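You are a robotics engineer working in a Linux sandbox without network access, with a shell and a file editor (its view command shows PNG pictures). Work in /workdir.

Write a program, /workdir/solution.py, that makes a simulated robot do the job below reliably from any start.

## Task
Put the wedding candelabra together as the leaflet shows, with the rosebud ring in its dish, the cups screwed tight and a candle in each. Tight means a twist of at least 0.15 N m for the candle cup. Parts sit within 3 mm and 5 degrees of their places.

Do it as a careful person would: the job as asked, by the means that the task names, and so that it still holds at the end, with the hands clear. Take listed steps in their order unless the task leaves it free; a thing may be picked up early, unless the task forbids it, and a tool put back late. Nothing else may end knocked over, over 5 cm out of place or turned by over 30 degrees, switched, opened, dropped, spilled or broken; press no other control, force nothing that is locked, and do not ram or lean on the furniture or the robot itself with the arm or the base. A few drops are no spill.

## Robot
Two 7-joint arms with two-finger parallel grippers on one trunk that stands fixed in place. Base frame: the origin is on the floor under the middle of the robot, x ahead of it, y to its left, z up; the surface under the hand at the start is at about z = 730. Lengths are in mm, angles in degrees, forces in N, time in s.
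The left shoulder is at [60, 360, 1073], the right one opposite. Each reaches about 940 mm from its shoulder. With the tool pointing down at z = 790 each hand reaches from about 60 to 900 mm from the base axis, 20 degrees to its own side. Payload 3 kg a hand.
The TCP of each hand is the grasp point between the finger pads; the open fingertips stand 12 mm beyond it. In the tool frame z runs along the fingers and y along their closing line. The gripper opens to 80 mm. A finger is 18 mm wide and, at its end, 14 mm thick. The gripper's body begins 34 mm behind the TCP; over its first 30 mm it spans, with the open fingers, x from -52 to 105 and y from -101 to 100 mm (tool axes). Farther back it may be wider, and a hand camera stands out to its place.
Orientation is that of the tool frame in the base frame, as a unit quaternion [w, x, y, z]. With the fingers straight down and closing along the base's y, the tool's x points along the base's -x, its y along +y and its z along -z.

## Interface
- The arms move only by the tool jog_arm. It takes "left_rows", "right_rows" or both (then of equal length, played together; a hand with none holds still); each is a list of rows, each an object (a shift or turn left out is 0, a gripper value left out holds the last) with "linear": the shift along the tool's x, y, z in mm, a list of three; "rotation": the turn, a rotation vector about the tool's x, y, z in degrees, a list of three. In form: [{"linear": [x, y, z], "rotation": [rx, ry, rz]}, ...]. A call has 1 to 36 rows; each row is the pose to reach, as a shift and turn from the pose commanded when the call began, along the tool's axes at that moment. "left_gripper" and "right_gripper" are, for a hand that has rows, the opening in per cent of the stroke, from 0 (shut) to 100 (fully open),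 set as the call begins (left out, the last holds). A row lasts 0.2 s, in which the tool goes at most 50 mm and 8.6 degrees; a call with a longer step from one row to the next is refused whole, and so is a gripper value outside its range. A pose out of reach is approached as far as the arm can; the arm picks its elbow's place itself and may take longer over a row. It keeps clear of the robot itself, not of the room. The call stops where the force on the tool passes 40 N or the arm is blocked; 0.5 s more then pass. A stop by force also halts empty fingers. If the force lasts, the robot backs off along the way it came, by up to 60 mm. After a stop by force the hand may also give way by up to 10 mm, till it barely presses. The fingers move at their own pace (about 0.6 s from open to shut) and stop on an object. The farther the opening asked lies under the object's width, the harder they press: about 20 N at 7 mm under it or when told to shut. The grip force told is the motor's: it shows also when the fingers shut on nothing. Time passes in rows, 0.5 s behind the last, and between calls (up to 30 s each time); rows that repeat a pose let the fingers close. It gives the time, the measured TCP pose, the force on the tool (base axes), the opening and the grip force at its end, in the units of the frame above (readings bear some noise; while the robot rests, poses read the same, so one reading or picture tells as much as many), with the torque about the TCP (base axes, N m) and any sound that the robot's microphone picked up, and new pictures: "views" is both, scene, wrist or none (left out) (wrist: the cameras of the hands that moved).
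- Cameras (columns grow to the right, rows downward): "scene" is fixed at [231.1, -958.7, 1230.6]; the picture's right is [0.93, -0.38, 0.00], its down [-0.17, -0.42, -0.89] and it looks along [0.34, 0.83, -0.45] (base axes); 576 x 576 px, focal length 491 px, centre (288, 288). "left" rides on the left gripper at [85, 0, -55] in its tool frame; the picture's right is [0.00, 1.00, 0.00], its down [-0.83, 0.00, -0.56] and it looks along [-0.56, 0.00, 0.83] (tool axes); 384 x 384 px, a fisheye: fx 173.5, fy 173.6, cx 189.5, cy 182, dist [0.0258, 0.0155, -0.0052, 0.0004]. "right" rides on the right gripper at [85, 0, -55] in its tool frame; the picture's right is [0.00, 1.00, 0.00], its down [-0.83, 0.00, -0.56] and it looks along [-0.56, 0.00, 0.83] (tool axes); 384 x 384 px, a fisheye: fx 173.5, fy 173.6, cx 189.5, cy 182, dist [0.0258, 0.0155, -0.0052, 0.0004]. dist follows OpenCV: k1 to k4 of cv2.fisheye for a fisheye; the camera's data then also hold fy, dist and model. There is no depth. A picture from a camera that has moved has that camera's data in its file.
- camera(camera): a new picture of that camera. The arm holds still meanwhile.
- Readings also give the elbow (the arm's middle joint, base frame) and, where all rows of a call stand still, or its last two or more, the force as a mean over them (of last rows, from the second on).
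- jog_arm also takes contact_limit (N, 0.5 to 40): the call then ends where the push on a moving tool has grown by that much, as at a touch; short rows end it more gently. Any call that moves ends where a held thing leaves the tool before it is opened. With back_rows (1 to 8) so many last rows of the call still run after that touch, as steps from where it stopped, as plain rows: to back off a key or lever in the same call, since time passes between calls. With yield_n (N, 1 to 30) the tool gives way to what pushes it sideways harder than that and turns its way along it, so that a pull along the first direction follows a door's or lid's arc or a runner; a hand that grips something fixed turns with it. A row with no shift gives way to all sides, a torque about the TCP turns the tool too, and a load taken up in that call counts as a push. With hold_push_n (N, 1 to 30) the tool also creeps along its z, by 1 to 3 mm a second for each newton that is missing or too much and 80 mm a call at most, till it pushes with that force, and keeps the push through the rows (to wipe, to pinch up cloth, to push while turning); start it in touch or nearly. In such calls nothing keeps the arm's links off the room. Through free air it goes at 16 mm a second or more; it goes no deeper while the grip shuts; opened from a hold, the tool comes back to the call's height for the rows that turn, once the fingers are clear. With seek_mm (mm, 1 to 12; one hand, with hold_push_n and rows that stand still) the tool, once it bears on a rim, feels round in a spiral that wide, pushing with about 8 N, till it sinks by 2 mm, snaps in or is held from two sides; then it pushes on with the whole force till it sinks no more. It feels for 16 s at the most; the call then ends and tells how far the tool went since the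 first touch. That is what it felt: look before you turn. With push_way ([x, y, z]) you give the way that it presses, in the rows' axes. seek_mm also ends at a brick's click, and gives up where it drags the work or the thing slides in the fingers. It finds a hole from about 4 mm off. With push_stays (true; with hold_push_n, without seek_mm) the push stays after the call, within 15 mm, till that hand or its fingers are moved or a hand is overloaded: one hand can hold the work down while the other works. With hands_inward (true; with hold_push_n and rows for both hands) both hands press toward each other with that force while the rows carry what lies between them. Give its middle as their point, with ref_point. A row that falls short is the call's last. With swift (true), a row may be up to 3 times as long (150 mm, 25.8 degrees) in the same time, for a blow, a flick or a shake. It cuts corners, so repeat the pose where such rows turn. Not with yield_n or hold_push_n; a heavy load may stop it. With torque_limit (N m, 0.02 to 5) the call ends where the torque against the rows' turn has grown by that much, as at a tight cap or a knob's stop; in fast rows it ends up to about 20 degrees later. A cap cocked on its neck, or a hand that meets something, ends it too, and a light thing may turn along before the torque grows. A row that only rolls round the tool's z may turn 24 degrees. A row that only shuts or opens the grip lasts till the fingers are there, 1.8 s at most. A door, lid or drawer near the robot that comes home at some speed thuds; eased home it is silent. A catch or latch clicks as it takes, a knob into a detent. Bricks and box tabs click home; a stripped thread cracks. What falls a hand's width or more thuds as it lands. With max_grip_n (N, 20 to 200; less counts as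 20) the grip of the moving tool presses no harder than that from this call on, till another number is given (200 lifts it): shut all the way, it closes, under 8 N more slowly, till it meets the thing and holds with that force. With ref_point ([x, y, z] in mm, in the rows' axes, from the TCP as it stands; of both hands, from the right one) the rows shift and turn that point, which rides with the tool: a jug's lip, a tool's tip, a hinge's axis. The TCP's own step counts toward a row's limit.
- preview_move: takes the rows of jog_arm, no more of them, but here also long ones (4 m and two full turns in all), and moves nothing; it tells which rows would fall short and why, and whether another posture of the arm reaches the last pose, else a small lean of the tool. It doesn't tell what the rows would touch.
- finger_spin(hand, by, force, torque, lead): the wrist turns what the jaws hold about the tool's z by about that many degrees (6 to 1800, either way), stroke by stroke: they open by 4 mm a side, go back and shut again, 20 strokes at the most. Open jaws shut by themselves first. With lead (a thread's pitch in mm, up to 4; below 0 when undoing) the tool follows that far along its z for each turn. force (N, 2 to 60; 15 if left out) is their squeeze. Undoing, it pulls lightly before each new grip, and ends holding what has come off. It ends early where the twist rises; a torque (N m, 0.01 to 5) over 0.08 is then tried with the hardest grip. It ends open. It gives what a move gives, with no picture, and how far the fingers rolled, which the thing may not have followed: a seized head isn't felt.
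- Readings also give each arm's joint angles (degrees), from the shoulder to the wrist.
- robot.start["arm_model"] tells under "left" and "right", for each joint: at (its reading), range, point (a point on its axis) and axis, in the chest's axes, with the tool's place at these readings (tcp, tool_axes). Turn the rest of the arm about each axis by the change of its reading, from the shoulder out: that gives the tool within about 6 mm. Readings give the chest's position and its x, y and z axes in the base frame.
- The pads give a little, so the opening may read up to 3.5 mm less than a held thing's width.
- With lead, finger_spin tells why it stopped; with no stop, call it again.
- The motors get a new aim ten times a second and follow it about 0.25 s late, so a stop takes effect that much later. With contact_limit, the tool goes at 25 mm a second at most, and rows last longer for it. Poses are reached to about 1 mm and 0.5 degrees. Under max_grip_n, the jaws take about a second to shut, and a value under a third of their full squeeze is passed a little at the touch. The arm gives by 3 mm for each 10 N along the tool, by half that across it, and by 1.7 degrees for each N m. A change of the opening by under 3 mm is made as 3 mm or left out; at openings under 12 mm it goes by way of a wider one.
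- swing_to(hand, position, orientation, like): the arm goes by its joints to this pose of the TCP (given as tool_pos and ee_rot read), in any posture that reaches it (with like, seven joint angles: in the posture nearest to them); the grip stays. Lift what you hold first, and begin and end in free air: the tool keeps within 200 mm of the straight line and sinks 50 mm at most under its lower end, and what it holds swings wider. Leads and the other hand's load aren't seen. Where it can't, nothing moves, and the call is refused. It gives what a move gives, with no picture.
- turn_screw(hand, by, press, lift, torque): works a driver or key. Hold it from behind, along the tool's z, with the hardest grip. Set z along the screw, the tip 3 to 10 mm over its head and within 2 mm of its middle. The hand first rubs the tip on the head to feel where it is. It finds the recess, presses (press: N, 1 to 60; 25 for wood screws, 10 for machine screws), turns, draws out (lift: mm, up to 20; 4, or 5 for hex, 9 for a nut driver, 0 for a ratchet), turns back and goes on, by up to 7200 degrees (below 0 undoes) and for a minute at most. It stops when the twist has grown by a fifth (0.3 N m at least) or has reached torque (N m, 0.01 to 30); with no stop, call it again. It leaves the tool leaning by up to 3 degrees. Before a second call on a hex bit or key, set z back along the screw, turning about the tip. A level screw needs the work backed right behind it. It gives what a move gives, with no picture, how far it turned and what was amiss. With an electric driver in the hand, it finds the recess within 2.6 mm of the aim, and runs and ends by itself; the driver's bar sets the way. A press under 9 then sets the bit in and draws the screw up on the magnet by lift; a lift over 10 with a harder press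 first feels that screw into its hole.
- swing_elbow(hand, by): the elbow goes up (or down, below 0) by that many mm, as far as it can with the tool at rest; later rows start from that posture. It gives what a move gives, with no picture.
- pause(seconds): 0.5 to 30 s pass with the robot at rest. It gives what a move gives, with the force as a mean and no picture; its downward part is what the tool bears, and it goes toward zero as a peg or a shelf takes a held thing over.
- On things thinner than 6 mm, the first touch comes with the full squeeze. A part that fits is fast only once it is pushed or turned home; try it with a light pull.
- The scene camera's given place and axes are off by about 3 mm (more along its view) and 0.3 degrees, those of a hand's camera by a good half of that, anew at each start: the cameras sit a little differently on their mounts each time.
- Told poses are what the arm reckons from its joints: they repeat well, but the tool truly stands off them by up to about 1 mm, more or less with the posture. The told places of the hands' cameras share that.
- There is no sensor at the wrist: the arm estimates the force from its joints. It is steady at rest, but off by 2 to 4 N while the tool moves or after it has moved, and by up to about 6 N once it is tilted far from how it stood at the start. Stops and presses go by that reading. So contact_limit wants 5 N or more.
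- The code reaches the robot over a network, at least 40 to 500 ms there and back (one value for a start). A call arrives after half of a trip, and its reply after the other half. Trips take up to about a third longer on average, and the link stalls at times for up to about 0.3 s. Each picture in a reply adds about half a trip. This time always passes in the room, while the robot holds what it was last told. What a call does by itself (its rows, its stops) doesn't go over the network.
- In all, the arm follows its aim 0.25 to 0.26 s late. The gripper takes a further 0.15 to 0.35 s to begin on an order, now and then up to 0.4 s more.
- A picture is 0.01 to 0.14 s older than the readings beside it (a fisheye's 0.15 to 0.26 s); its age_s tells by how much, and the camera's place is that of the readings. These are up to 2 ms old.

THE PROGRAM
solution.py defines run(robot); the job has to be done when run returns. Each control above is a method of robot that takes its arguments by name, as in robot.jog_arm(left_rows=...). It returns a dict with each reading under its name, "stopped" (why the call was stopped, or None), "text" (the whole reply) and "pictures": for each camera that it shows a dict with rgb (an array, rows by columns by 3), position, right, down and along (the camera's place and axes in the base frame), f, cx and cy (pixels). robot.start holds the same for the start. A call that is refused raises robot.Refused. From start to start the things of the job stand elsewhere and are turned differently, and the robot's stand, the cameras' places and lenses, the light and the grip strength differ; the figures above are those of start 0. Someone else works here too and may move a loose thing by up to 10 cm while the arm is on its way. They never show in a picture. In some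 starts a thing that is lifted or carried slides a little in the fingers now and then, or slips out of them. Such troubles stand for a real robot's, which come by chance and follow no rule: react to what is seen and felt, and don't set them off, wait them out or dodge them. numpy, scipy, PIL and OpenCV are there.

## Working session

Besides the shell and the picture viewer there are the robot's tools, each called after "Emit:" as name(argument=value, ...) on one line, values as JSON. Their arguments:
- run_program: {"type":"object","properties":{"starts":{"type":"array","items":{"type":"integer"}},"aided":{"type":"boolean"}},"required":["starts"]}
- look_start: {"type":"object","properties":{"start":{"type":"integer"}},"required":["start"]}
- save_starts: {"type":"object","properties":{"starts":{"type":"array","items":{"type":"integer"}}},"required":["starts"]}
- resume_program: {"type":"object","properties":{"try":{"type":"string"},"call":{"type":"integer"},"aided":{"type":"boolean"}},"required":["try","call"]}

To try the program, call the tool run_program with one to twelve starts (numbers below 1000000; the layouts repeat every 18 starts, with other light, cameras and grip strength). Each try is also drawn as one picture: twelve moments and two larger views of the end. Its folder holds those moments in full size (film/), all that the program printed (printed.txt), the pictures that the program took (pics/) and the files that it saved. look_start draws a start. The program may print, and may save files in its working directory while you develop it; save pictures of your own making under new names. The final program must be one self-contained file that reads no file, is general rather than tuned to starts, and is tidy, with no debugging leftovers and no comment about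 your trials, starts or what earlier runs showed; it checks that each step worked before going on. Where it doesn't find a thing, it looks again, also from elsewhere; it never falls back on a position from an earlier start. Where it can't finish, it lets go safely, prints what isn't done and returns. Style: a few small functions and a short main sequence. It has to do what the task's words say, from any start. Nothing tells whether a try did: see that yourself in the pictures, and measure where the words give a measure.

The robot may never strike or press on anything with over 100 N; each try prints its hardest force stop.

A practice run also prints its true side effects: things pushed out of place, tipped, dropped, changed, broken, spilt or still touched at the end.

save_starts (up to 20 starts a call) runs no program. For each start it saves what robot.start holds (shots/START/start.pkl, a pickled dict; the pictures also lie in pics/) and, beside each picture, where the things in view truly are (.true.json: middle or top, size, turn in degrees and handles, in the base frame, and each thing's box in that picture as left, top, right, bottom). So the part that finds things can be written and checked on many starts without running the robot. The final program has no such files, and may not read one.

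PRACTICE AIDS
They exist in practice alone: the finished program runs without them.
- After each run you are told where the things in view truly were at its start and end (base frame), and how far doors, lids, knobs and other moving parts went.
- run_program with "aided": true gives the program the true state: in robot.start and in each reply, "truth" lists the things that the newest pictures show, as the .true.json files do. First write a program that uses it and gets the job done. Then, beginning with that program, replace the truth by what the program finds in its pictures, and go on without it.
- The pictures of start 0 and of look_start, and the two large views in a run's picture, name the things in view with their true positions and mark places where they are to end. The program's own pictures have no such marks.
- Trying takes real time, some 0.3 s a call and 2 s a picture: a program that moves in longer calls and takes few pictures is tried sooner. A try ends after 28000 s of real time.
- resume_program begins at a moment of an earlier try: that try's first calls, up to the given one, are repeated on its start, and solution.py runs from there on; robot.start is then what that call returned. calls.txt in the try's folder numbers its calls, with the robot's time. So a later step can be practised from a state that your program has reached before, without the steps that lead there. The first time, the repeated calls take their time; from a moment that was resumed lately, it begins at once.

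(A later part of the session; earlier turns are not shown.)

Emit:
run_program(starts=[2,12,11], aided=true)

```text
start 2: the program ran to its end; ended at 1021 s after 413 calls; force stops 0; side effects: none; picture: runs/019_start2/film.png
truly, at the start (base frame, mm): candelabra foot middle [473.0, 75.0, 789.0], turned 180.0 degrees; flower dish middle [643.0, 143.0, 738.0], turned 71.0 degrees; rosebud ring middle [402.0, -60.0, 742.0], turned -166.0 degrees; column sleeve middle [758.0, -14.0, 757.0], turned -21.0 degrees; candelabra arm bar middle [535.0, -460.0, 745.0], turned 126.0 degrees; drip pan middle [561.0, -216.0, 736.0], turned -74.0 degrees; taper candle middle [693.0, -156.0, 793.0], turned -100.0 degrees; drip pan middle [696.0, -531.0, 736.0], turned -96.0 degrees; taper candle middle [682.0, -220.0, 793.0], turned -100.0 degrees; drip pan middle [837.0, -418.0, 736.0], turned 43.0 degrees; taper candle middle [671.0, -284.0, 793.0], turned -100.0 degrees; candle cup middle [610.0, -25.0, 744.0], turned 91.0 degrees; candle cup middle [468.0, -181.0, 744.0], turned -57.0 degrees; candle cup middle [671.0, -418.0, 744.0], turned -56.0 degrees; canopy pole middle [655.0, 290.0, 813.0], turned -90.0 degrees; yellow potted plant middle [560.0, 274.0, 766.0], turned -90.0 degrees
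truly, at the end (base frame, mm): candelabra foot middle [407.0, 91.0, 789.0], turned 173.0 degrees; flower dish middle [408.0, 91.0, 770.0], turned 129.0 degrees; rosebud ring middle [408.0, 91.0, 777.0], turned -114.0 degrees; column sleeve middle [408.0, 91.0, 792.0], turned -146.0 degrees; candelabra arm bar middle [407.0, 92.0, 834.0], turned -97.0 degrees; drip pan middle [398.0, 15.0, 847.0], turned -23.0 degrees; taper candle middle [416.0, 169.0, 913.0], turned -67.0 degrees; drip pan middle [408.0, 91.0, 847.0], turned -54.0 degrees; taper candle middle [407.0, 91.0, 913.0], turned -82.0 degrees; drip pan middle [416.0, 169.0, 847.0], turned 67.0 degrees; taper candle middle [398.0, 14.0, 913.0], turned -66.0 degrees; candle cup middle [416.0, 169.0, 861.0], turned 112.0 degrees; candle cup middle [407.0, 91.0, 861.0], turned -35.0 degrees; candle cup middle [398.0, 14.0, 861.0], turned -54.0 degrees; tealight holder middle [420.0, -800.0, 741.0], turned -90.0 degrees; cart chassis middle [615.0, 626.0, 777.0], turned -90.0 degrees
Setback: the cup isn't where it was.
Setback: the cup isn't where it was.
The candelabra is put together.

start 12: the program ran to its end; ended at 1115 s after 486 calls; force stops 0; side effects: none; picture: runs/019_start12/film.png
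truly, at the start (base frame, mm): candelabra foot middle [661.0, -24.0, 789.0], turned 88.0 degrees; flower dish middle [490.0, 218.0, 738.0], turned -89.0 degrees; rosebud ring middle [630.0, 274.0, 742.0], turned -30.0 degrees; column sleeve middle [565.0, 92.0, 757.0], turned -54.0 degrees; candelabra arm bar middle [723.0, -392.0, 745.0], turned 5.0 degrees; drip pan middle [641.0, 139.0, 736.0], turned -21.0 degrees; taper candle middle [802.0, -130.0, 793.0], turned -91.0 degrees; drip pan middle [530.0, -19.0, 736.0], turned -180.0 degrees; taper candle middle [802.0, -195.0, 793.0], turned -91.0 degrees; drip pan middle [476.0, -277.0, 736.0], turned 46.0 degrees; taper candle middle [801.0, -260.0, 793.0], turned -91.0 degrees; candle cup middle [567.0, -173.0, 744.0], turned -107.0 degrees; candle cup middle [692.0, -122.0, 744.0], turned 177.0 degrees; candle cup middle [723.0, -241.0, 744.0], turned 7.0 degrees; yellow potted plant middle [610.0, 424.0, 766.0], turned -90.0 degrees; canopy pole middle [705.0, 440.0, 813.0], turned -90.0 degrees
truly, at the end (base frame, mm): candelabra foot middle [419.0, 94.0, 789.0], turned 96.0 degrees; flower dish middle [418.0, 94.0, 770.0], turned 98.0 degrees; rosebud ring middle [418.0, 95.0, 777.0], turned 6.0 degrees; column sleeve middle [419.0, 94.0, 792.0], turned -37.0 degrees; candelabra arm bar middle [419.0, 94.0, 834.0], turned 96.0 degrees; drip pan middle [427.0, 17.0, 847.0], turned -63.0 degrees; taper candle middle [409.0, 172.0, 913.0], turned -24.0 degrees; drip pan middle [418.0, 94.0, 847.0], turned 170.0 degrees; taper candle middle [427.0, 17.0, 913.0], turned -54.0 degrees; drip pan middle [409.0, 171.0, 847.0], turned 63.0 degrees; taper candle middle [419.0, 94.0, 913.0], turned -53.0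 degrees; candle cup middle [419.0, 94.0, 861.0], turned -18.0 degrees; candle cup middle [410.0, 172.0, 861.0], turned -60.0 degrees; candle cup middle [427.0, 17.0, 861.0], turned 41.0 degrees; tealight holder middle [470.0, -650.0, 741.0], turned -90.0 degrees; purple potted plant middle [610.0, 580.0, 766.0], turned -90.0 degrees
Setback: the right hand didn't get there: stopped in row 5 (right hand): the held thing left the tool; the commanded pose is now the measured one.
Setback: the cup didn't go onto its seat.
The candelabra is put together.

start 11: the program ran to its end; ended at 385 s after 176 calls; force stops 0; side effects: none; picture: runs/019_start11/film.png
truly, at the start (base frame, mm): candelabra foot middle [526.0, -103.0, 789.0], turned 179.0 degrees; flower dish middle [584.0, 125.0, 738.0], turned 109.0 degrees; rosebud ring middle [714.0, 125.0, 742.0], turned 1.0 degrees; column sleeve middle [660.0, 316.0, 757.0], turned 77.0 degrees; candelabra arm bar middle [706.0, -499.0, 745.0], turned -10.0 degrees; drip pan middle [466.0, 85.0, 736.0], turned -174.0 degrees; taper candle middle [692.0, -216.0, 793.0], turned -82.0 degrees; drip pan middle [746.0, -102.0, 736.0], turned -98.0 degrees; taper candle middle [701.0, -280.0, 793.0], turned -82.0 degrees; drip pan middle [373.0, -314.0, 736.0], turned 19.0 degrees; taper candle middle [711.0, -344.0, 793.0], turned -82.0 degrees; candle cup middle [652.0, -63.0, 744.0], turned 17.0 degrees; candle cup middle [570.0, -268.0, 744.0], turned 123.0 degrees; candle cup middle [680.0, 3.0, 744.0], turned 74.0 degrees; candle rack middle [701.0, -280.0, 747.0], turned -82.0 degrees; yellow potted plant middle [560.0, 374.0, 766.0], turned -90.0 degrees
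truly, at the end (base frame, mm): candelabra foot middle [409.0, -106.0, 789.0], turned 165.0 degrees; flower dish middle [485.0, 270.0, 738.0], turned -161.0 degrees; rosebud ring middle [714.0, 125.0, 742.0], turned 1.0 degrees; column sleeve middle [660.0, 316.0, 757.0], turned 77.0 degrees; candelabra arm bar middle [706.0, -499.0, 745.0], turned -10.0 degrees; drip pan middle [466.0, 85.0, 736.0], turned -174.0 degrees; taper candle middle [692.0, -216.0, 793.0], turned -82.0 degrees; drip pan middle [746.0, -102.0, 736.0], turned -98.0 degrees; taper candle middle [701.0, -280.0, 793.0], turned -82.0 degrees; drip pan middle [373.0, -314.0, 736.0], turned 19.0 degrees; taper candle middle [711.0, -344.0, 793.0], turned -82.0 degrees; candle cup middle [652.0, -63.0, 744.0], turned 17.0 degrees; candle cup middle [570.0, -268.0, 744.0], turned 123.0 degrees; candle cup middle [680.0, 3.0, 744.0], turned 74.0 degrees; tealight holder middle [420.0, -700.0, 741.0], turned -90.0 degrees; purple potted plant middle [560.0, 530.0, 766.0], turned -90.0 degrees
Setback: the left hand didn't get there: None.
Setback: the left hand didn't get there: None.
Setback: the left hand didn't get there: None.
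Setback: the left hand didn't get there: None.
Setback: the left hand didn't get there: None.
Setback: the left hand didn't get there: None.
Setback: the left hand didn't get there: None.
Not done: set on the dish, set on the ring, set on the sleeve, set on the bar, set on the pan, set on the pan, set on the pan, set on the cup, screw the cup tight, set on the cup, screw the cup tight, set on the cup, screw the cup tight, set on the candle, set on the candle, set on the candle.
```

```bash
cd /workdir; ls; ls runs | tail -8; wc -l src/*; cat build.sh; cat runs/019_start11/log.txt | tail -80
```

```text
__pycache__
build.sh
dev
layouts.py
pics
runs
shots
solution.py
src
start0
tmp
018_start13
018_start14
018_start15
018_start16
018_start17
019_start11
019_start12
019_start2
   81 src/a_core.py
   90 src/b_shapes.py
  217 src/c_view.py
  129 src/d_arm.py
  135 src/e_table.py
  151 src/f_plan.py
  331 src/g_job.py
 1134 total
#!/bin/bash
cd /workdir; cat src/[a-g]_*.py > solution.py
[ "$1" = dev ] && cat dev/log.py >> solution.py
python3 -m py_compile solution.py && wc -l solution.py
[3 8] swing left True [ -3.7 -41.2 -34.1 152.3 -23.8  65.7 -20.5] [-38.9 -34.2  -1.4 153.2  -0.9  60.9 -39.8]
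[34 64] survey [array([ 1.4,  0.2, -2.9]), array([ 0.8, -0.7, -1.7])] lacks [] []
[34 64] TAKE foot left [ 526.2 -103.6  747.9] cost 0 pick [-75.9   0. ] place [ 410. -105.  834. -105.    0.]
[40 84]   seen [0.2 0.8 0.2] ERR foot [0.5 0.3 0.7] tilt 0 yaw 179.0
[41 86]     jog_arm left ['contact_limit'] [526.1, -102.9, 834.4] F [-1.1, 0.5, -0.6] w 34.2 []
[43 90]   took 9.0 [  3.  46.  49. 100. -42.  54.  -7.]
[45 94]     jog_arm left ['contact_limit'] [408.9, -105.5, 836.0] F [-2.2, -0.1, -15.7] w 9.0 ['stopped in row 7 (left hand): the force on the tool changed by as much as was asked; the commanded pose now li']
[47 97] TAKE dish left [583.2 124.9 737.9] cost 27 pick [-121.6   42. ] place [ 409.  -105.5  781.  -120.    42. ]
[49 107] swing left True [-150.2   68.3  123.6  148.1  -50.6   87.7    3.5] [-39.2 -33.9  -1.  153.   -0.8  61.1 -39.7]
[54 115]   seen [ 1.2  1.1 -0. ] ERR dish [ 0.4  1.  -0.1] tilt 0 yaw 109.0
[55 118]     jog_arm left ['contact_limit'] [584.3, 126.5, 748.6] F [-1.5, -1.1, -0.4] w 54.0 []
[57 126]   took 70.5 [  8.  41.  28. 113. -76.  64. -34.]
[59 131] MISHAP the left hand didn't get there: None
[63 140]     jog_arm left ['contact_limit'] [484.6, 270.5, 749.2] F [-2.3, -1.0, -0.8] w 71.0 ['stopped in row 7 (left hand): the force on the tool changed by as much as was asked; the commanded pose now li']
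[65 143] TAKE dish left [484.9 270.3 737.9] cost 27 pick [-46.6  42. ] place [ 409.  -105.5  781.  -120.    42. ]
[68 153] swing left True [-139.    85.2  121.8  146.4  -60.1  102.7   12.3] [-39.1 -34.   -1.1 153.   -0.8  61.3 -39.8]
[73 160]   seen [ 2.2  0.2 -0.4] ERR dish [-1.   0.5 -0.5] tilt 0 yaw -178.0
[74 162]     jog_arm left ['contact_limit'] [487.5, 270.1, 748.8] F [-3.2, -1.1, 0.4] w 54.0 []
[76 170]   took 70.8 [ -7.  36.  27. 119. -34.  73.  -3.]
[78 175] MISHAP the left hand didn't get there: None
[82 183]     jog_arm left ['contact_limit'] [485.7, 269.1, 748.8] F [-0.6, -0.3, 0.2] w 71.0 ['stopped in row 6 (left hand): the force on the tool changed by as much as was asked; the commanded pose now li']
[84 186] TAKE dish left [485.3 269.6 737.9] cost 27 pick [-46.6  42. ] place [ 409.  -105.5  781.  -120.    42. ]
[91 197]   seen [-0.1  0.1 -0.4] ERR dish [-0.8  0.6 -0.5] tilt 0 yaw -178.0
[92 200]     jog_arm left ['contact_limit'] [485.7, 269.6, 748.6] F [-0.6, -2.5, 1.9] w 54.0 []
[94 207]   took 70.8 [ -9.  36.  28. 119. -35.  74.  -2.]
[96 212] MISHAP the left hand didn't get there: None
[100 222]     jog_arm left ['contact_limit'] [484.6, 270.7, 748.9] F [-2.1, -1.7, 0.7] w 71.0 ['stopped in row 6 (left hand): the force on the tool changed by as much as was asked; the commanded pose now li']
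[102 225] TAKE dish left [484.4 270.9 737.9] cost 27 pick [-61.6  42. ] place [ 409.  -105.5  781.  -120.    42. ]
[109 238]   seen [ 0.3  0.1 -0.5] ERR dish [-1.3  1.  -0.6] tilt 0 yaw -178.0
[110 240]     jog_arm left ['contact_limit'] [484.3, 271.3, 748.4] F [-2.7, -0.4, 1.5] w 54.0 []
[112 248]   took 70.8 [-11.  36.  32. 123. -46.  73.  -6.]
[114 252] MISHAP the left hand didn't get there: None
[118 260]     jog_arm left ['contact_limit'] [485.0, 270.6, 748.7] F [-2.7, 0.1, 1.7] w 71.0 ['stopped in row 6 (left hand): the force on the tool changed by as much as was asked; the commanded pose now li']
[120 264] TAKE dish left [485.3 270.3 737.9] cost 27 pick [-46.6  42. ] place [ 409.  -105.5  781.  -120.    42. ]
[127 277]   seen [-1.3 -0.8 -0.5] ERR dish [-0.9  0.5 -0.6] tilt 0 yaw -162.0
[128 279]     jog_arm left ['contact_limit'] [484.0, 269.3, 748.3] F [-2.1, -1.1, 1.8] w 53.5 []
[130 287]   took 70.8 [-14.  38.  34. 119. -38.  76.  -0.]
[132 292] MISHAP the left hand didn't get there: None
[136 300]     jog_arm left ['contact_limit'] [485.6, 270.1, 748.7] F [-2.2, 0.2, 0.0] w 70.8 ['stopped in row 7 (left hand): the force on the tool changed by as much as was asked; the commanded pose now li']
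[138 303] TAKE dish left [485.7 270.1 737.9] cost 27 pick [-46.6  42. ] place [ 409.  -105.5  781.  -120.    42. ]
[145 314]   seen [ 0.  -0.2 -0.6] ERR dish [-1.3  0.9 -0.8] tilt 0 yaw -162.0
[146 317]     jog_arm left ['contact_limit'] [485.4, 269.5, 748.7] F [-2.1, 1.6, 2.3] w 54.5 []
[148 324]   took 70.8 [-16.  39.  35. 118. -39.  77.   0.]
[150 329] MISHAP the left hand didn't get there: None
[154 337]     jog_arm left ['contact_limit'] [484.8, 270.3, 748.5] F [-2.0, -0.2, 2.8] w 70.8 ['stopped in row 7 (left hand): the force on the tool changed by as much as was asked; the commanded pose now li']
[156 341] TAKE dish left [484.8 270.3 737.9] cost 27 pick [-46.6  42. ] place [ 409.  -105.5  781.  -120.    42. ]
[163 354]   seen [ 0.  -0.2 -0.6] ERR dish [-1.2  0.2 -0.7] tilt 0 yaw -161.0
[164 356]     jog_arm left ['contact_limit'] [484.3, 269.3, 748.6] F [-1.6, -1.6, 2.2] w 53.8 []
[166 364]   took 70.8 [-18.  40.  38. 119. -41.  77.   2.]
[168 369] MISHAP the left hand didn't get there: None
[172 377]     jog_arm left ['contact_limit'] [485.0, 270.1, 748.6] F [-1.4, -1.2, 0.8] w 70.8 ['stopped in row 6 (left hand): the force on the tool changed by as much as was asked; the commanded pose now li']
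[176 384] END cpu 11
```

```bash
cd /workdir; cat src/a_core.py src/b_shapes.py src/d_arm.py
```

```text
"""Puts the wedding candelabra together, as its leaflet shows.

The hand cameras find the parts by their outlines and map what stands around them. Each part is
taken with a grip that suits both the place where it lies and its seat, is set on by touch, and is
looked at before the next one. Lengths are in mm, angles in degrees, poses are 4 x 4 matrices.
"""
import itertools
from dataclasses import dataclass, replace
from functools import cached_property, partial

import cv2
import numpy as np
from numpy.linalg import inv, norm
from scipy import ndimage
from scipy.spatial.transform import Rotation

TABLE = 730.0
X, Y, Z = np.eye(3)


class Mishap(Exception):
    """A step didn't work; it may be tried again."""


# ---------------------------------------------------------------- geometry

def unit(v):
    return v / (norm(v, axis=-1, keepdims=True) + 1e-12)


def shift(*offset):
    pose = np.eye(4)
    pose[:3, 3] = np.hstack(offset)
    return pose


def turn(rotation_vector):
    pose = np.eye(4)
    pose[:3, :3] = Rotation.from_rotvec(rotation_vector, degrees=True).as_matrix()
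    return pose


def rotation_of(pose):
    return Rotation.from_matrix(pose[:3, :3]).as_rotvec(degrees=True)


def down(yaw=0.0, pitch=0.0):
    """The fingers point down; a pitch above 0 lifts the camera's side of the hand."""
    return turn(yaw * Z) @ turn((180 + pitch) * Y)


def raised(pose, by):
    return shift(by * Z) @ pose


def carried(pose, points):
    return points @ pose[:3, :3].T + pose[:3, 3]


def bearing(v):
    return np.degrees(np.arctan2(v[1], v[0]))


def angle(a, b):
    return np.degrees(np.arccos(np.clip(unit(a) @ unit(b), -1, 1)))


def wrapped(degrees, period=360):
    return (degrees + period / 2) % period - period / 2


def apart(a, b):
    """The level distance between two poses."""
    return norm(a[:2, 3] - b[:2, 3])



def between(start, end, step=40.0):
    """Poses a row apart from start to end, which are given as (x, y, z, yaw, the tilt as a rotation vector)."""
    count = int(max(norm((end - start)[:3]) / step, norm((end - start)[3:]) / 7.5)) + 1
    return [shift(c[:3]) @ down(c[3]) @ turn(c[4:]) for c in np.linspace(start, end, count + 1)[1:]]

# ---------------------------------------------------------------- the parts, as unions of convex pieces

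def lathe(*runs, x=0.0):
    """A turned shape about the z axis; each run of (radius, height) pairs is one convex piece."""
    round_about = np.exp(2j * np.pi * np.arange(32) / 32)
    return [np.vstack([np.c_[x + r * round_about.real, r * round_about.imag, np.full(32, z)] for r, z in run])
            for run in runs]


def block(xs, ys, zs, gap=10.0):
    """Points on the faces of a box."""
    ticks = [np.linspace(low, high, int((high - low) / gap) + 2) for low, high in (xs, ys, zs)]
    points = np.array(list(itertools.product(*ticks)))
    return points[((points == points.min(0)) | (points == points.max(0))).any(1)]


def bar_shape():
    pieces = lathe([(12.5, 0), (12.5, 22)])
    for side in (-1, 1):
        pieces += lathe([(10, 0), (10, 20)], [(12.5, 20), (12.5, 22)], [(3, 22), (3, 30)], x=side * ARM)
        bends = [3.6 * BALL + [side * x, 0, z] for x, z in ((12, 12), (24, 17), (46, 7), (56, 5), (68, 9))]
        pieces += [np.vstack(pair) for pair in zip(bends, bends[1:])]
    return pieces


ARM = 78.0
BALL = unit(block((-1, 1), (-1, 1), (-1, 1), 1.5))
SHAPES = {
    "foot": lathe([(60, 0), (62.5, 3), (62.5, 5.5), (55, 11), (30, 20)], [(22, 20), (22, 32)], [(6.3, 32), (6.3, 87)],
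                  [(5.5, 87), (5.5, 110)], [(3, 110), (3, 119)]),
    "dish": lathe([(47.5, 0), (53.8, 14), (53.5, 16)]),
    "ring": lathe([(36, 0), (42.8, 6), (42.5, 13), (37.5, 23)]),
    "sleeve": lathe([(12.7, 0), (12.7, 7)], [(9, 7), (12.2, 17), (13.4, 27), (12.2, 37), (9, 47)],
                    [(12.7, 47), (12.7, 54)]),
    "bar": bar_shape(),
    "pan": lathe([(12, 0), (24.6, 4.5), (25, 10.5), (23, 12)]),
    "cup": lathe([(8.7, 0), (8.7, 8)], [(9, 8), (13.2, 14), (14, 20), (14.1, 36)]),
    "candle": lathe([(10.3, 0), (10.3, 92), (4, 106)]),
    "rack": [block((-95, 95), (-30, 30), (0, 34), 30)],
}
UPRIGHT = np.eye(4)
RESTS = {kind: [UPRIGHT] for kind in SHAPES} | {
    "sleeve": [UPRIGHT, shift(0, 0, 14) @ turn(90 * Y)],
    "cup": [UPRIGHT, shift(0, 0, 14.3) @ turn(90 * Y), shift(0, 0, 36) @ turn(180 * Y)],
    "candle": [shift(0, 0, 10.5) @ turn(90 * Y)],
}
SEATS = {"dish": 32, "ring": 35, "sleeve": 35, "bar": 89, "pan": 111, "cup": 116.5, "candle": 128}
STEPS = [(kind, 0) for kind in ("dish", "ring", "sleeve", "bar")] + [
    (kind, offset) for kind in ("pan", "cup", "candle") for offset in (0, -ARM, ARM)]
COUNTS = {kind: 3 if kind in ("pan", "cup", "candle") else 1 for kind in SHAPES}
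COLOURS = {"brass": ("foot", "dish", "sleeve", "bar", "pan", "cup"), "flowers": ("ring",), "wood": ("rack",),
           "wax": ("candle",)}


def fingers(opening):
    """Both fingers in the tool frame."""
    tip, root = block((-9, 9), (0, 14), (-4, 12), 7), block((-10, 10), (6, 26), (-34, -22))
    finger = [tip, np.vstack([tip[tip[:, 2] < -3], root])]
    return [(piece + opening / 2 * Y) * [1, side, 1] for piece in finger for side in (-1, 1)]


def pads(opening):
    return [(block((-8.5, 8.5), (0.7, 8.7), (-4.5, 12), 20) + opening / 2 * Y) * [1, side, 1] for side in (-1, 1)]


CAMERA = np.array([85.0, 0, -55])
HAND = np.vstack([block((-20, 20), (-100, 100), (-100, -34)), block((-52, -30), (-16, 16), (-75, -44)),
                  block((75, 107), (-15, 15), (-80, -50)), block((25, 85), (-12, 12), (-100, -80)),
                  block((-25, 25), (30, 90), (-150, -110)),
                  *lathe([(46 if z > -150 else 55, z) for z in range(-260, -100, 15)])])


@dataclass(eq=False)
class Thing:
    kind: str
    pose: np.ndarray
    score: float = 0.0

    def pieces(self):
        return [carried(self.pose, piece) for piece in SHAPES[self.kind]]

    def middle(self):
        return carried(self.pose, MIDDLES[self.kind])


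MIDDLES = {kind: np.vstack(pieces)[:, 2].max() * (0.15 if kind == "foot" else 0.5) * Z
           for kind, pieces in SHAPES.items()}
SPANS = {kind: np.ptp(np.vstack(pieces), axis=0) for kind, pieces in SHAPES.items()}


# ---------------------------------------------------------------- the arms

class Arm:
    """One arm: its last readings, its kinematics and its moves."""

    def __init__(self, robot, side):
        self.robot, self.side, self.sign = robot, side, 1 if side == "left" else -1
        model, chest = robot.start["arm_model"][side], np.array(robot.start["chest position"])
        self.zero, self.limits = np.array(model["at"]), np.array(model["range"])
        self.pivots, self.axes = model["point"] + chest, unit(np.array(model["axis"]))
        self.tool = shift(model["tcp"] + chest)
        self.tool[:3, :3] = Rotation.from_matrix(np.transpose(model["tool_axes"])).as_matrix()
        self.home = shift(330, self.sign * 590, 1060) @ down()
        self.lens_error, self.postures = np.zeros(3), {}
        self.note(robot.start)

    def note(self, reply):
        self.pose = shift(reply[f"{self.side}_tool_pos"])
        self.pose[:3, :3] = Rotation.from_quat(np.roll(reply[f"{self.side}_ee_rot"], -1)).as_matrix()
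        self.joints = np.array(reply[f"{self.side}_joint angles"])
        self.width = reply[f"{self.side}_grip_width"]
        self.stopped, self.text = reply.get("stopped"), reply.get("text", "")
        return reply

    def forward(self, joints):
        """The tool's pose, and each joint's place and axis."""
        spins = Rotation.from_rotvec(self.axes * (joints - self.zero)[:, None], degrees=True).as_matrix()
        link, pivots, axes = np.eye(4), [], []
        for spin, pivot, axis in zip(spins, self.pivots, self.axes):
            pivots.append(carried(link, pivot))
            axes.append(link[:3, :3] @ axis)
            link[:3, :3] = link[:3, :3] @ spin
            link[:3, 3] = pivots[-1] - link[:3, :3] @ pivot
        return link @ self.tool, np.array(pivots), np.array(axes)

    def wound(self, pose, wrist):
        """The tool's yaw, counted the way that gives about this angle of the last joint."""
        _, _, z, w = Rotation.from_matrix((pose @ down())[:3, :3]).as_quat()
        near = bearing(pose[:3, 3] - self.pivots[0]) + self.sign * wrist
        return near + wrapped(2 * np.degrees(np.arctan2(z, w)) - near)

    def posture(self, pose, spare=(20, 5, 30, 9, 30, 15, 18)):
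        """Joint angles that reach the pose with so much to spare to their limits, or None."""
        key = tuple(np.round(pose, 2).ravel())
        if key not in self.postures:
            self.postures[key] = self.solve(pose)
        joints = self.postures[key]
        fits = joints is not None and np.all(np.abs(joints - self.limits.mean(1)) < np.ptp(self.limits, axis=1) / 2 - spare)
        return joints if fits else None

    def reaches(self, pose):
        return self.posture(pose, (5, 2, 5, 3, 5, 3, -20)) is not None

    def solve(self, pose):
        if norm(carried(pose, -207 * Z) - self.pivots[0]) > 800:
            return None
        azimuth = bearing(pose[:3, 3] - self.pivots[0])
        joints = np.array([-self.sign * azimuth, 30, 0, 110, 0, 40,
                           self.sign * (self.wound(pose, -45) - azimuth)])
        middle, half = self.limits.mean(1), np.ptp(self.limits, axis=1) / 2
        for step in range(26):
            tool, pivots, axes = self.forward(joints)
            error = np.r_[(pose - tool)[:3, 3] / 200, np.radians(rotation_of(pose @ inv(tool)))]
            slope = np.r_[np.cross(axes, tool[:3, 3] - pivots).T / 200, axes.T]
            ease = -0.1 * ((joints - middle) / half) ** 5 * (step < 20)
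            change = ease + slope.T @ np.linalg.solve(slope @ slope.T + 1e-3 * np.eye(6), error - slope @ ease)
            joints = joints + np.degrees(change) * min(1, 0.4 / np.abs(change).max())
        return joints if norm(error) < 0.004 else None

    def forearm(self, joints):
        """Points on the skin of the forearm and the wrist."""
        _, pivots, _ = self.forward(joints)
        return (np.linspace(pivots[3], pivots[5], 12)[:, None] + 58 * BALL).reshape(-1, 3)

    def coded(self, pose, wrist):
        """The pose as (x, y, z, yaw, tilt), with the yaw that the last joint reaches at about this angle."""
        yaw = self.wound(pose, wrist)
        return np.r_[pose[:3, 3], yaw, rotation_of(inv(down(yaw)) @ pose)]

    def jog(self, poses, opening=None, **options):
        """Runs through the poses and tells whether nothing stopped the hand."""
        if opening is not None:
            options[f"{self.side}_gripper"] = min(100.0, opening / 0.8)
        for first in range(0, len(poses), 36):
            steps = [inv(self.pose) @ pose for pose in poses[first:first + 36]]
            options[f"{self.side}_rows"] = [{"linear": step[:3, 3].tolist(), "rotation": rotation_of(step).tolist()}
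                                            for step in steps]
            self.note(self.robot.jog_arm(**options))
            if self.stopped or not self.is_at(poses[:first + 36][-1], 8):
                return False
        return True

    def move(self, goal, step=20.0, **options):
        """Goes straight to a goal nearby."""
        return self.jog(between(self.coded(self.pose, self.joints[6]), self.coded(goal, self.joints[6]), step), **options)

    def is_at(self, goal, tolerance):
        error = inv(self.pose) @ goal
        return norm(error[:3, 3]) < tolerance and norm(rotation_of(error)) < tolerance

    def wrist_for(self, pose):
        joints = self.posture(pose)
        return np.inf if joints is None else joints[6]

    def is_twisted(self):
        """Whether the arm has drifted far from its easiest posture."""
        joints = self.posture(self.pose)
        return joints is None or np.abs(joints - self.joints)[:5].max() > 35

    def swing(self, goal):
        """Goes to a goal in free air by the joints, ending in the easiest posture."""
        joints = self.posture(goal)
        try:
            self.note(self.robot.swing_to(
                hand=self.side, position=goal[:3, 3].tolist(), like=list(self.joints if joints is None else joints),
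                orientation=np.roll(Rotation.from_matrix(goal[:3, :3]).as_quat(), 1).tolist()))
        except self.robot.Refused:
            return False
        return self.is_at(goal, 8)

    def grip(self, opening):
        self.jog([self.pose], opening)
        return self.width

    def look(self):
        picture = self.robot.camera(camera=self.side)["pictures"][self.side]
        return View(picture, self.lens_error, self.pose, self.width)
```

```bash
cd /workdir; cat src/c_view.py src/e_table.py
```

```text
# ---------------------------------------------------------------- pictures

class View:
    """A hand camera's picture, with its colours taken relative to the table's grey."""

    def __init__(self, picture, lens_error, tool, opening):
        self.lens, self.tool, self.opening = picture, tool, opening
        self.centre = np.array([picture["cx"], picture["cy"]]) - 0.5
        self.axes = np.array([picture["right"], picture["down"], picture["along"]])
        self.eye = picture["position"] + tool[:3, :3] @ lens_error
        rgb = picture["rgb"].astype(np.float32) + 1
        some = rgb[30:230:3, 60:330:3].reshape(-1, 3)
        tint = np.abs(np.log(some / some.mean(1, keepdims=True))).max(1)
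        self.rgb = rgb / np.median(some[tint < max(0.16, np.percentile(tint, 20))], 0)
        self.chroma = np.ptp(self.rgb, axis=2)
        rows, columns = np.indices(self.chroma.shape)
        across, below = columns - picture["cx"], rows - picture["cy"]
        self.in_frame = (np.hypot(across, below) < 200) & (below < 112 - 0.0011 * across ** 2)
        self.in_frame[:3] = self.in_frame[:, :3] = self.in_frame[:, -3:] = False
        self.open = self.in_frame & ~self.cover([carried(tool, piece) for piece in fingers(opening)])

    def bent(self, theta):
        return theta * np.polyval([*self.lens["dist"][::-1], 1], theta ** 2)

    def pixels(self, points):
        seen, lens = (points - self.eye) @ self.axes.T, self.lens
        radius = np.hypot(seen[..., 0], seen[..., 1]) + 1e-9
        scale = self.bent(np.arctan2(radius, seen[..., 2])) / radius
        return seen[..., :2] * scale[..., None] * [lens["f"], lens["fy"]] + self.centre

    def spot(self, mask, height):
        """Where the ray through the middle of a mask meets this height."""
        moments, lens, thetas = cv2.moments(mask.view(np.uint8)), self.lens, np.linspace(0, 1.5, 100)
        flat = np.array([moments["m10"], moments["m01"]]) / max(moments["m00"], 1) - self.centre
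        theta = np.interp(norm(flat) / lens["f"], self.bent(thetas), thetas)
        ray = np.r_[np.sin(theta) * unit(flat), np.cos(theta)] @ self.axes
        return self.eye + ray * (height - self.eye[2]) / min(ray[2], -0.05)

    def sample(self, image, points):
        """The image's values where these points show; 0 outside the picture."""
        where = self.pixels(points)
        return ndimage.map_coordinates(image, [where[..., 1], where[..., 0]], order=1, output=np.float32)

    def cover(self, pieces):
        """The pixels that these convex pieces cover."""
        mask = np.zeros(self.chroma.shape, np.uint8)
        for piece in pieces:
            cv2.fillConvexPoly(mask, cv2.convexHull(np.int32(16 * self.pixels(piece))), 1, shift=4)
        return mask.view(bool)

    def coloured(self, colour):
        red, green, blue = np.moveaxis(cv2.GaussianBlur(self.rgb, (0, 0), 0.7), 2, 0)
        light = (red + green + blue) / 3 + 0.1
        warmth, redness = (red - blue) / light, (red - green) / np.maximum(red - blue, 0.01)
        mask = {"brass": (warmth > 0.36) & (redness < 0.4) & (redness > 0.1) | (warmth > 0.15) & (light > 1.8),
                "wood": (warmth > 0.3) & (redness > 0.41) & (redness < 0.58),
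                "wax": (warmth > 0.1) & (warmth < 0.3) & (light > 0.85),
                "flowers": (light < 0.95) & (self.chroma > 0.13 * light) & (warmth > -0.05) & (warmth < 0.5)
                & ((redness < 0.1) | (redness > 0.62))}[colour]
        return ndimage.binary_closing(mask, iterations=3 if colour == "flowers" else 1) & self.open

    @cached_property
    def bare(self):
        """Where the picture shows nothing but a table top."""
        tone = np.log(cv2.GaussianBlur(self.rgb, (0, 0), 1.0) + 0.1)
        slope = np.hypot(cv2.Sobel(tone, -1, 1, 0), cv2.Sobel(tone, -1, 0, 1)).max(2) / 8
        plain = ndimage.binary_opening((slope < 0.028) & self.open)
        labels, count = ndimage.label(plain & (np.ptp(tone, axis=2) < 0.16))
        grey_top = labels == 1 + np.argmax(np.bincount(labels.ravel(), minlength=count + 2)[1:])
        blue_top = plain & (tone[..., 2] - tone[..., 0] > 0.3)
        return ndimage.binary_dilation(grey_top | blue_top, iterations=2)


def outline(view, pieces):
    """Points along the silhouette of convex pieces, about a pixel apart, and their outward normals."""
    along = unit(pieces[0].mean(0) - view.eye)
    across = unit(np.cross(along, view.axes[1] + 0.1))
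    basis = view.lens["f"] * np.array([across, np.cross(along, across)]).T
    points, normals, walls = [], [], []
    for piece in pieces:
        rays = piece - view.eye
        flat = rays @ basis / np.maximum(rays @ along, 1)[:, None]
        ring = cv2.convexHull(np.float32(flat), returnPoints=False)[:, 0]
        ring = np.r_[ring, ring[0]]
        corners, sides = rays[ring[:-1]], np.diff(rays[ring], axis=0)
        walls.append(unit(np.cross(sides, corners)))
        lengths = np.r_[0, np.cumsum(norm(np.diff(flat[ring], axis=0), axis=1))]
        at = np.interp(np.arange(0.5, lengths[-1], 1.2), lengths, np.arange(len(lengths)))
        points.append(corners[at.astype(int)] + (at % 1)[:, None] * sides[at.astype(int)])
        normals.append(walls[-1][at.astype(int)])
    points, normals = np.vstack(points), np.vstack(normals)
    outermost = np.all([((points + 0.3 * normals) @ wall.T).max(1) > 0 for wall in walls], axis=0)
    return points[outermost] + view.eye, normals[outermost]


def edges(view, image, points, normals, reach):
    """For each outline point: how many pixels farther out the image drops, whether that drop is clear,
    and whether the picture can't tell, because the point is hidden or lies before another thing."""
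    steps = np.arange(-reach - 2, reach + 2.1, 0.5)
    pixel = norm(points - view.eye, axis=1) / view.lens["f"]
    profiles = view.sample(image, points[:, None] + (pixel[:, None] * steps)[..., None] * normals[:, None])
    drops = -ndimage.gaussian_filter1d(profiles, 1.0, order=1, mode="nearest")
    rows = np.arange(len(points))
    best = 4 + np.argmax((drops * np.exp(-0.5 * (steps / reach) ** 2))[:, 4:-4], 1)
    before, peak, after = (drops[rows, best + k] for k in (-1, 0, 1))
    offsets = steps[best] + 0.5 * np.clip((before - after) / np.minimum(2 * (before - 2 * peak + after), -1e-6), -1, 1)
    inside, outside = profiles[rows, best - 4], profiles[rows, best + 4]
    shown = view.sample(view.open if image is view.chroma else view.in_frame, points) > 0.9
    clear = shown & (inside - outside > 0.07) & (outside < 0.5 * inside)
    return offsets, pixel, clear, ~shown | ~clear & (outside > 0.12)


def match(views, pieces, frame, doubt, images=None, reaches=(6, 4, 3, 2, 2)):
    """Moves the pieces till their outline lies on the pictures' edges; gives that motion and a score up to 1.

    doubt tells how far they may be off: three shifts and three turns, in the axes of frame."""
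    local, moved, doubt = [carried(inv(frame), piece) for piece in pieces], frame, np.array(doubt, float)
    total = np.zeros(7)
    for reach in reaches:
        found = []
        for view, image in zip(views, images or [view.chroma for view in views]):
            points, normals = outline(view, [carried(moved, piece) for piece in local])
            offsets, pixel, clear, hidden = edges(view, image, points, normals, reach)
            slopes = np.c_[normals @ moved[:3, :3], np.radians(np.cross(points - moved[:3, 3], normals)) @ moved[:3, :3]]
            found.append((np.c_[slopes * doubt / pixel[:, None], np.full(len(pixel), 0.3)], offsets, clear, hidden))
        slopes, offsets, clear, hidden = map(np.concatenate, zip(*found))
        step = np.zeros(7)
        for spread in (0.5, 0.3, 0.2, 0.2):
            weights = clear / (1 + ((offsets - slopes @ step) / (spread * reach)) ** 2)
            step = np.linalg.solve(slopes.T @ (slopes * weights[:, None]) + np.eye(7), slopes.T @ (weights * offsets) - total)
        total[:6] += step[:6]
        moved = moved @ shift(step[:3] * doubt[:3]) @ turn(step[3:6] * doubt[3:])
    hits = clear & (np.abs(offsets - slopes[:, :6] @ step[:6]) < 1.0)
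    return moved @ inv(frame), hits.sum() / (len(hits) - 0.6 * hidden.sum() + 1)


def lens_error(views):
    """How far the camera sits from its told place, from where the dark finger pads show."""
    shifts = []
    for view in views:
        dark = np.maximum(0, 0.8 - view.rgb.mean(2))
        pieces = [carried(view.tool, pad) for pad in pads(view.opening)]
        motion, _ = match([view], pieces, view.tool, (2, 2, 2, 0, 0, 0), [dark], (4, 3, 2, 2))
        shifts.append((inv(view.tool) @ motion @ view.tool)[:3, 3])
    return -np.median(shifts, 0)


def refined(thing, views, doubt=(8, 8, 0.3, 0, 0, 15)):
    motion, score = match(views, thing.pieces(), shift(thing.middle()), doubt)
    return Thing(thing.kind, motion @ thing.pose, score)


def guesses(view, blob, kinds):
    """The things lying on the table that would look most like this blob."""
    _, _, wide, high = cv2.boundingRect(blob.view(np.uint8))
    size = np.hypot(wide, high) * norm(view.spot(blob, TABLE + 15) - view.eye) / view.lens["f"]
    found = []
    for kind in kinds:
        if not 0.5 < size / norm(SPANS[kind]) < 1.5:
            continue
        for rest in RESTS[kind]:
            yaws = range(0, 180, 10) if kind in ("bar", "rack") else [0] if abs(rest[2, 2]) > 0.5 else range(0, 360, 30)
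            options = []
            for yaw in yaws:
                thing = Thing(kind, shift(TABLE * Z) @ turn(yaw * Z) @ rest)
                place = view.spot(blob, thing.middle()[2])
                thing.pose = shift(place - thing.middle()) @ thing.pose
                thing.pose = shift(place - view.spot(view.cover(thing.pieces()) & view.open, place[2])) @ thing.pose
                cover = view.cover(thing.pieces()) & view.open
                thing.score = np.count_nonzero(cover & blob) / np.count_nonzero(cover | blob)
                options.append(thing)
            found += sorted(options, key=lambda t: -t.score)[:3]
    return sorted([t for t in found if t.score > 0.4], key=lambda t: -t.score)[:6]


def witnesses(views, point):
    """The views that show a point best."""
    showing = [view for view in views if view.sample(view.open, point[None])[0] > 0.9]
    return sorted(showing, key=lambda view: norm(view.eye - point))[:4]


def blobs(views, kinds, reach=260.0):
    """The patches that have the colour of one of these kinds and lie on the grey table, the nearest first."""
    found = []
    for view, colour in itertools.product(views, COLOURS):
        suspects = [kind for kind in COLOURS[colour] if kind in kinds]
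        if not suspects:
            continue
        labels, _ = ndimage.label(view.coloured(colour), np.ones((3, 3)))
        bluish = view.rgb[..., 2] > 1.3 * view.rgb[..., 0]
        for label in np.flatnonzero(np.bincount(labels.ravel())[1:] > 30) + 1:
            blob = ndimage.binary_fill_holes(labels == label)
            spot = view.spot(blob, TABLE + 15)
            around = ndimage.binary_dilation(blob, iterations=6) & ~blob
            if norm((spot - view.eye)[:2]) < reach and bluish[around].mean() < 0.1:
                found.append((norm(spot - view.eye), view, blob, suspects))
    return [entry[1:] for entry in sorted(found, key=lambda entry: entry[0])]


def detect(views, kinds, known):
    """Things of these kinds that lie on the table and aren't known yet, the surest first."""
    found = []
    for view, blob, suspects in blobs(views, kinds):
        settled = known + [t for t in found if t.score > 0.8]
        rest = blob & ~ndimage.binary_dilation(view.cover([p for t in settled for p in t.pieces()]), iterations=3)
        if np.count_nonzero(rest) < max(30, 0.08 * np.count_nonzero(blob)):
            continue
        fits = [refined(t, witnesses(views, t.middle()) or [view]) for t in guesses(view, rest, suspects)]
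        found += sorted(fits, key=lambda t: t.score)[-1:]
    return sorted([t for t in found if t.score > (0.65 if t.kind == "rack" else 0.55)], key=lambda t: -t.score)


def share(thing, view, mask):
    """Which share of the thing's place in the picture the mask covers."""
    place = view.cover(thing.pieces()) & view.open
    return np.count_nonzero(mask & place) / (np.count_nonzero(place) + 1)

# ---------------------------------------------------------------- the table

CELL, CORNER, GRID = 2.5, np.array([340.0, -850.0]), (336, 640)
MARGINS = (2, 6, 12, 20)
SHOULDER = np.array([60.0, 360.0])


def widened(heights, by):
    return cv2.dilate(heights, cv2.getStructuringElement(cv2.MORPH_ELLIPSE, (2 * round(by / CELL) + 1,) * 2))


def stamped(pieces):
    """How high these pieces stand over each cell of the grid."""
    heights = np.zeros(GRID, np.float32)
    for piece in sorted(pieces, key=lambda p: p[:, 2].max()):
        corners = np.int32(16 * (piece[:, :2] - CORNER) / CELL)[:, ::-1].copy()
        cv2.fillConvexPoly(heights, cv2.convexHull(corners), piece[:, 2].max(), shift=4)
    return heights


def carved(views):
    """How high anything may stand over each cell: up to where some picture sees past it to a table top."""
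    level = np.moveaxis(np.indices(GRID)[:, ::2, ::2], 0, 2) * CELL + CORNER
    spots, hidden = np.insert(level, 2, TABLE, axis=2), np.ones(level.shape[:2], bool)
    while hidden.any() and spots[..., 2].max() < TABLE + 280:
        hidden[hidden] = np.all([view.sample(view.bare, spots[hidden]) < 0.5 for view in views], axis=0)
        spots[hidden, 2] += 10
    return np.float32(spots[..., 2] * (spots[..., 2] > TABLE + 10)).repeat(2, 0).repeat(2, 1)


class Skyline:
    """Tells how far points stay from all that stands on the table."""

    def __init__(self, heights):
        self.layers = [np.pad(widened(heights, margin), 1) + margin for margin in MARGINS]

    def room(self, points):
        cells = tuple(np.int32(np.clip((points[:, :2] - CORNER) / CELL + 1.5, 0, np.add(GRID, 1))).T)
        room = 0
        for margin, layer in zip(MARGINS, self.layers):
            if np.any(points[:, 2] < np.maximum(layer[cells], TABLE + 1)):
                break
            room = margin
        return room


@dataclass
class Table:
    """What is known of the loose parts, of the candelabra and of whatever else stands about."""
    loose: list
    mounted: list
    others: np.ndarray

    def things(self, kind=None):
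        return [thing for thing in self.loose + self.mounted if kind in (None, thing.kind)]

    def pieces(self):
        return [piece for thing in self.things() for piece in thing.pieces()]

    def without(self, thing):
        return Table([other for other in self.loose if other is not thing],
                     [other for other in self.mounted if other is not thing], self.others)

    def skyline(self, seat=None):
        """With a seat, the column that a part goes over on its way there is left out."""
        pieces = [p for p in self.pieces() if seat is None or norm(p[:, :2] - seat[:2, 3], axis=1).max() > 19]
        return Skyline(np.maximum(self.others, stamped(pieces)))

    def free_spot(self):
        """A place in the open that both arms reach, well away from the parts that are fetched last."""
        late = stamped([piece for kind in ("pan", "cup", "rack") for t in self.things(kind) for piece in t.pieces()])
        taken = np.maximum(self.others, stamped(self.pieces()))
        room = np.minimum(*[ndimage.distance_transform_edt(heights == 0) * CELL / wanted
                            for heights, wanted in ((late, 165), (taken, 105))])
        spots = np.array(list(itertools.product(range(410, 661, 15), range(-300, 301, 15))))
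        spots = spots[norm(np.abs(spots) - SHOULDER, axis=1) > 425]
        merit = np.minimum(room[tuple(np.int32((spots - CORNER) / CELL).T)], 1) - norm(spots - [410, -50], axis=1) / 1600
        return shift(spots[np.argmax(merit)], TABLE)

    def map_others(self, views):
        heights = np.where(widened(stamped(self.pieces()), 22) > 0, np.float32(0), carved(views))
        self.others = np.minimum(heights, self.others) if self.others.any() else heights

    def review(self, views):
        """Forgets the loose things that these views show to have moved, and adds those that are new."""
        for thing in [thing for thing in self.loose if not self.in_rack(thing)]:
            near = [view for view in witnesses(views, thing.middle()) if angle(view.eye - thing.middle(), Z) < 55]
            if near:
                fit = refined(thing, near)
                if fit.score > 0.6 and np.abs(np.vstack(fit.pieces()) - np.vstack(thing.pieces())).max() > 7:
                    self.loose[self.loose.index(thing)] = fit
                elif fit.score < 0.6 and share(thing, near[0], near[0].bare) > 0.35:
                    self.loose.remove(thing)
                if thing.kind == "rack" and thing not in self.loose:
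                    self.loose = [other for other in self.loose if not self.in_rack(other)]
        self.add(views, [kind for kind in SHAPES if kind != "candle"])
        if self.things("rack") and not any(map(self.in_rack, self.loose)):
            self.add_candles(views)
        self.add(views, ["candle"])

    def follow_mounted(self, view):
        """Moves the candelabra to where this view shows it, and gives that motion."""
        base, pieces = self.mounted[0].pose, [piece for thing in self.mounted for piece in thing.pieces()]
        motion, score = match([view], pieces, base, (4, 4, 0.3, 0, 0, 3 * bool(self.things("bar")[0] in self.mounted if self.things("bar") else 0)))
        self.last_score = score
        if score < 0.4:
            raise Mishap("the candelabra isn't where it was")
        for thing in self.mounted:
            thing.pose = motion @ thing.pose
        return motion

    def shows(self, view, part):
        return True

    def lacks(self, kind):
        return len(self.things(kind)) < COUNTS[kind]

    def add(self, views, kinds):
        for thing in detect(views, [kind for kind in kinds if self.lacks(kind)], self.things()):
            gaps = [norm(thing.middle() - other.middle()) / (SPANS[thing.kind][1] + SPANS[other.kind][1])
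                    for other in self.things()]
            if self.lacks(thing.kind) and min(gaps, default=1) > 0.4:
                self.loose.append(thing)

    def add_candles(self, views):
        for hole in (-65, 0, 65):
            candle = Thing("candle", self.things("rack")[0].pose @ shift(hole, 0, 8))
            shares = [share(candle, view, view.coloured("wax")) for view in witnesses(views, candle.middle())]
            if self.lacks("candle") and (not shares or np.mean(shares) > 0.4):
                self.loose.append(candle)

    @staticmethod
    def in_rack(thing):
        return thing.kind == "candle" and thing.pose[2, 2] > 0.9
```

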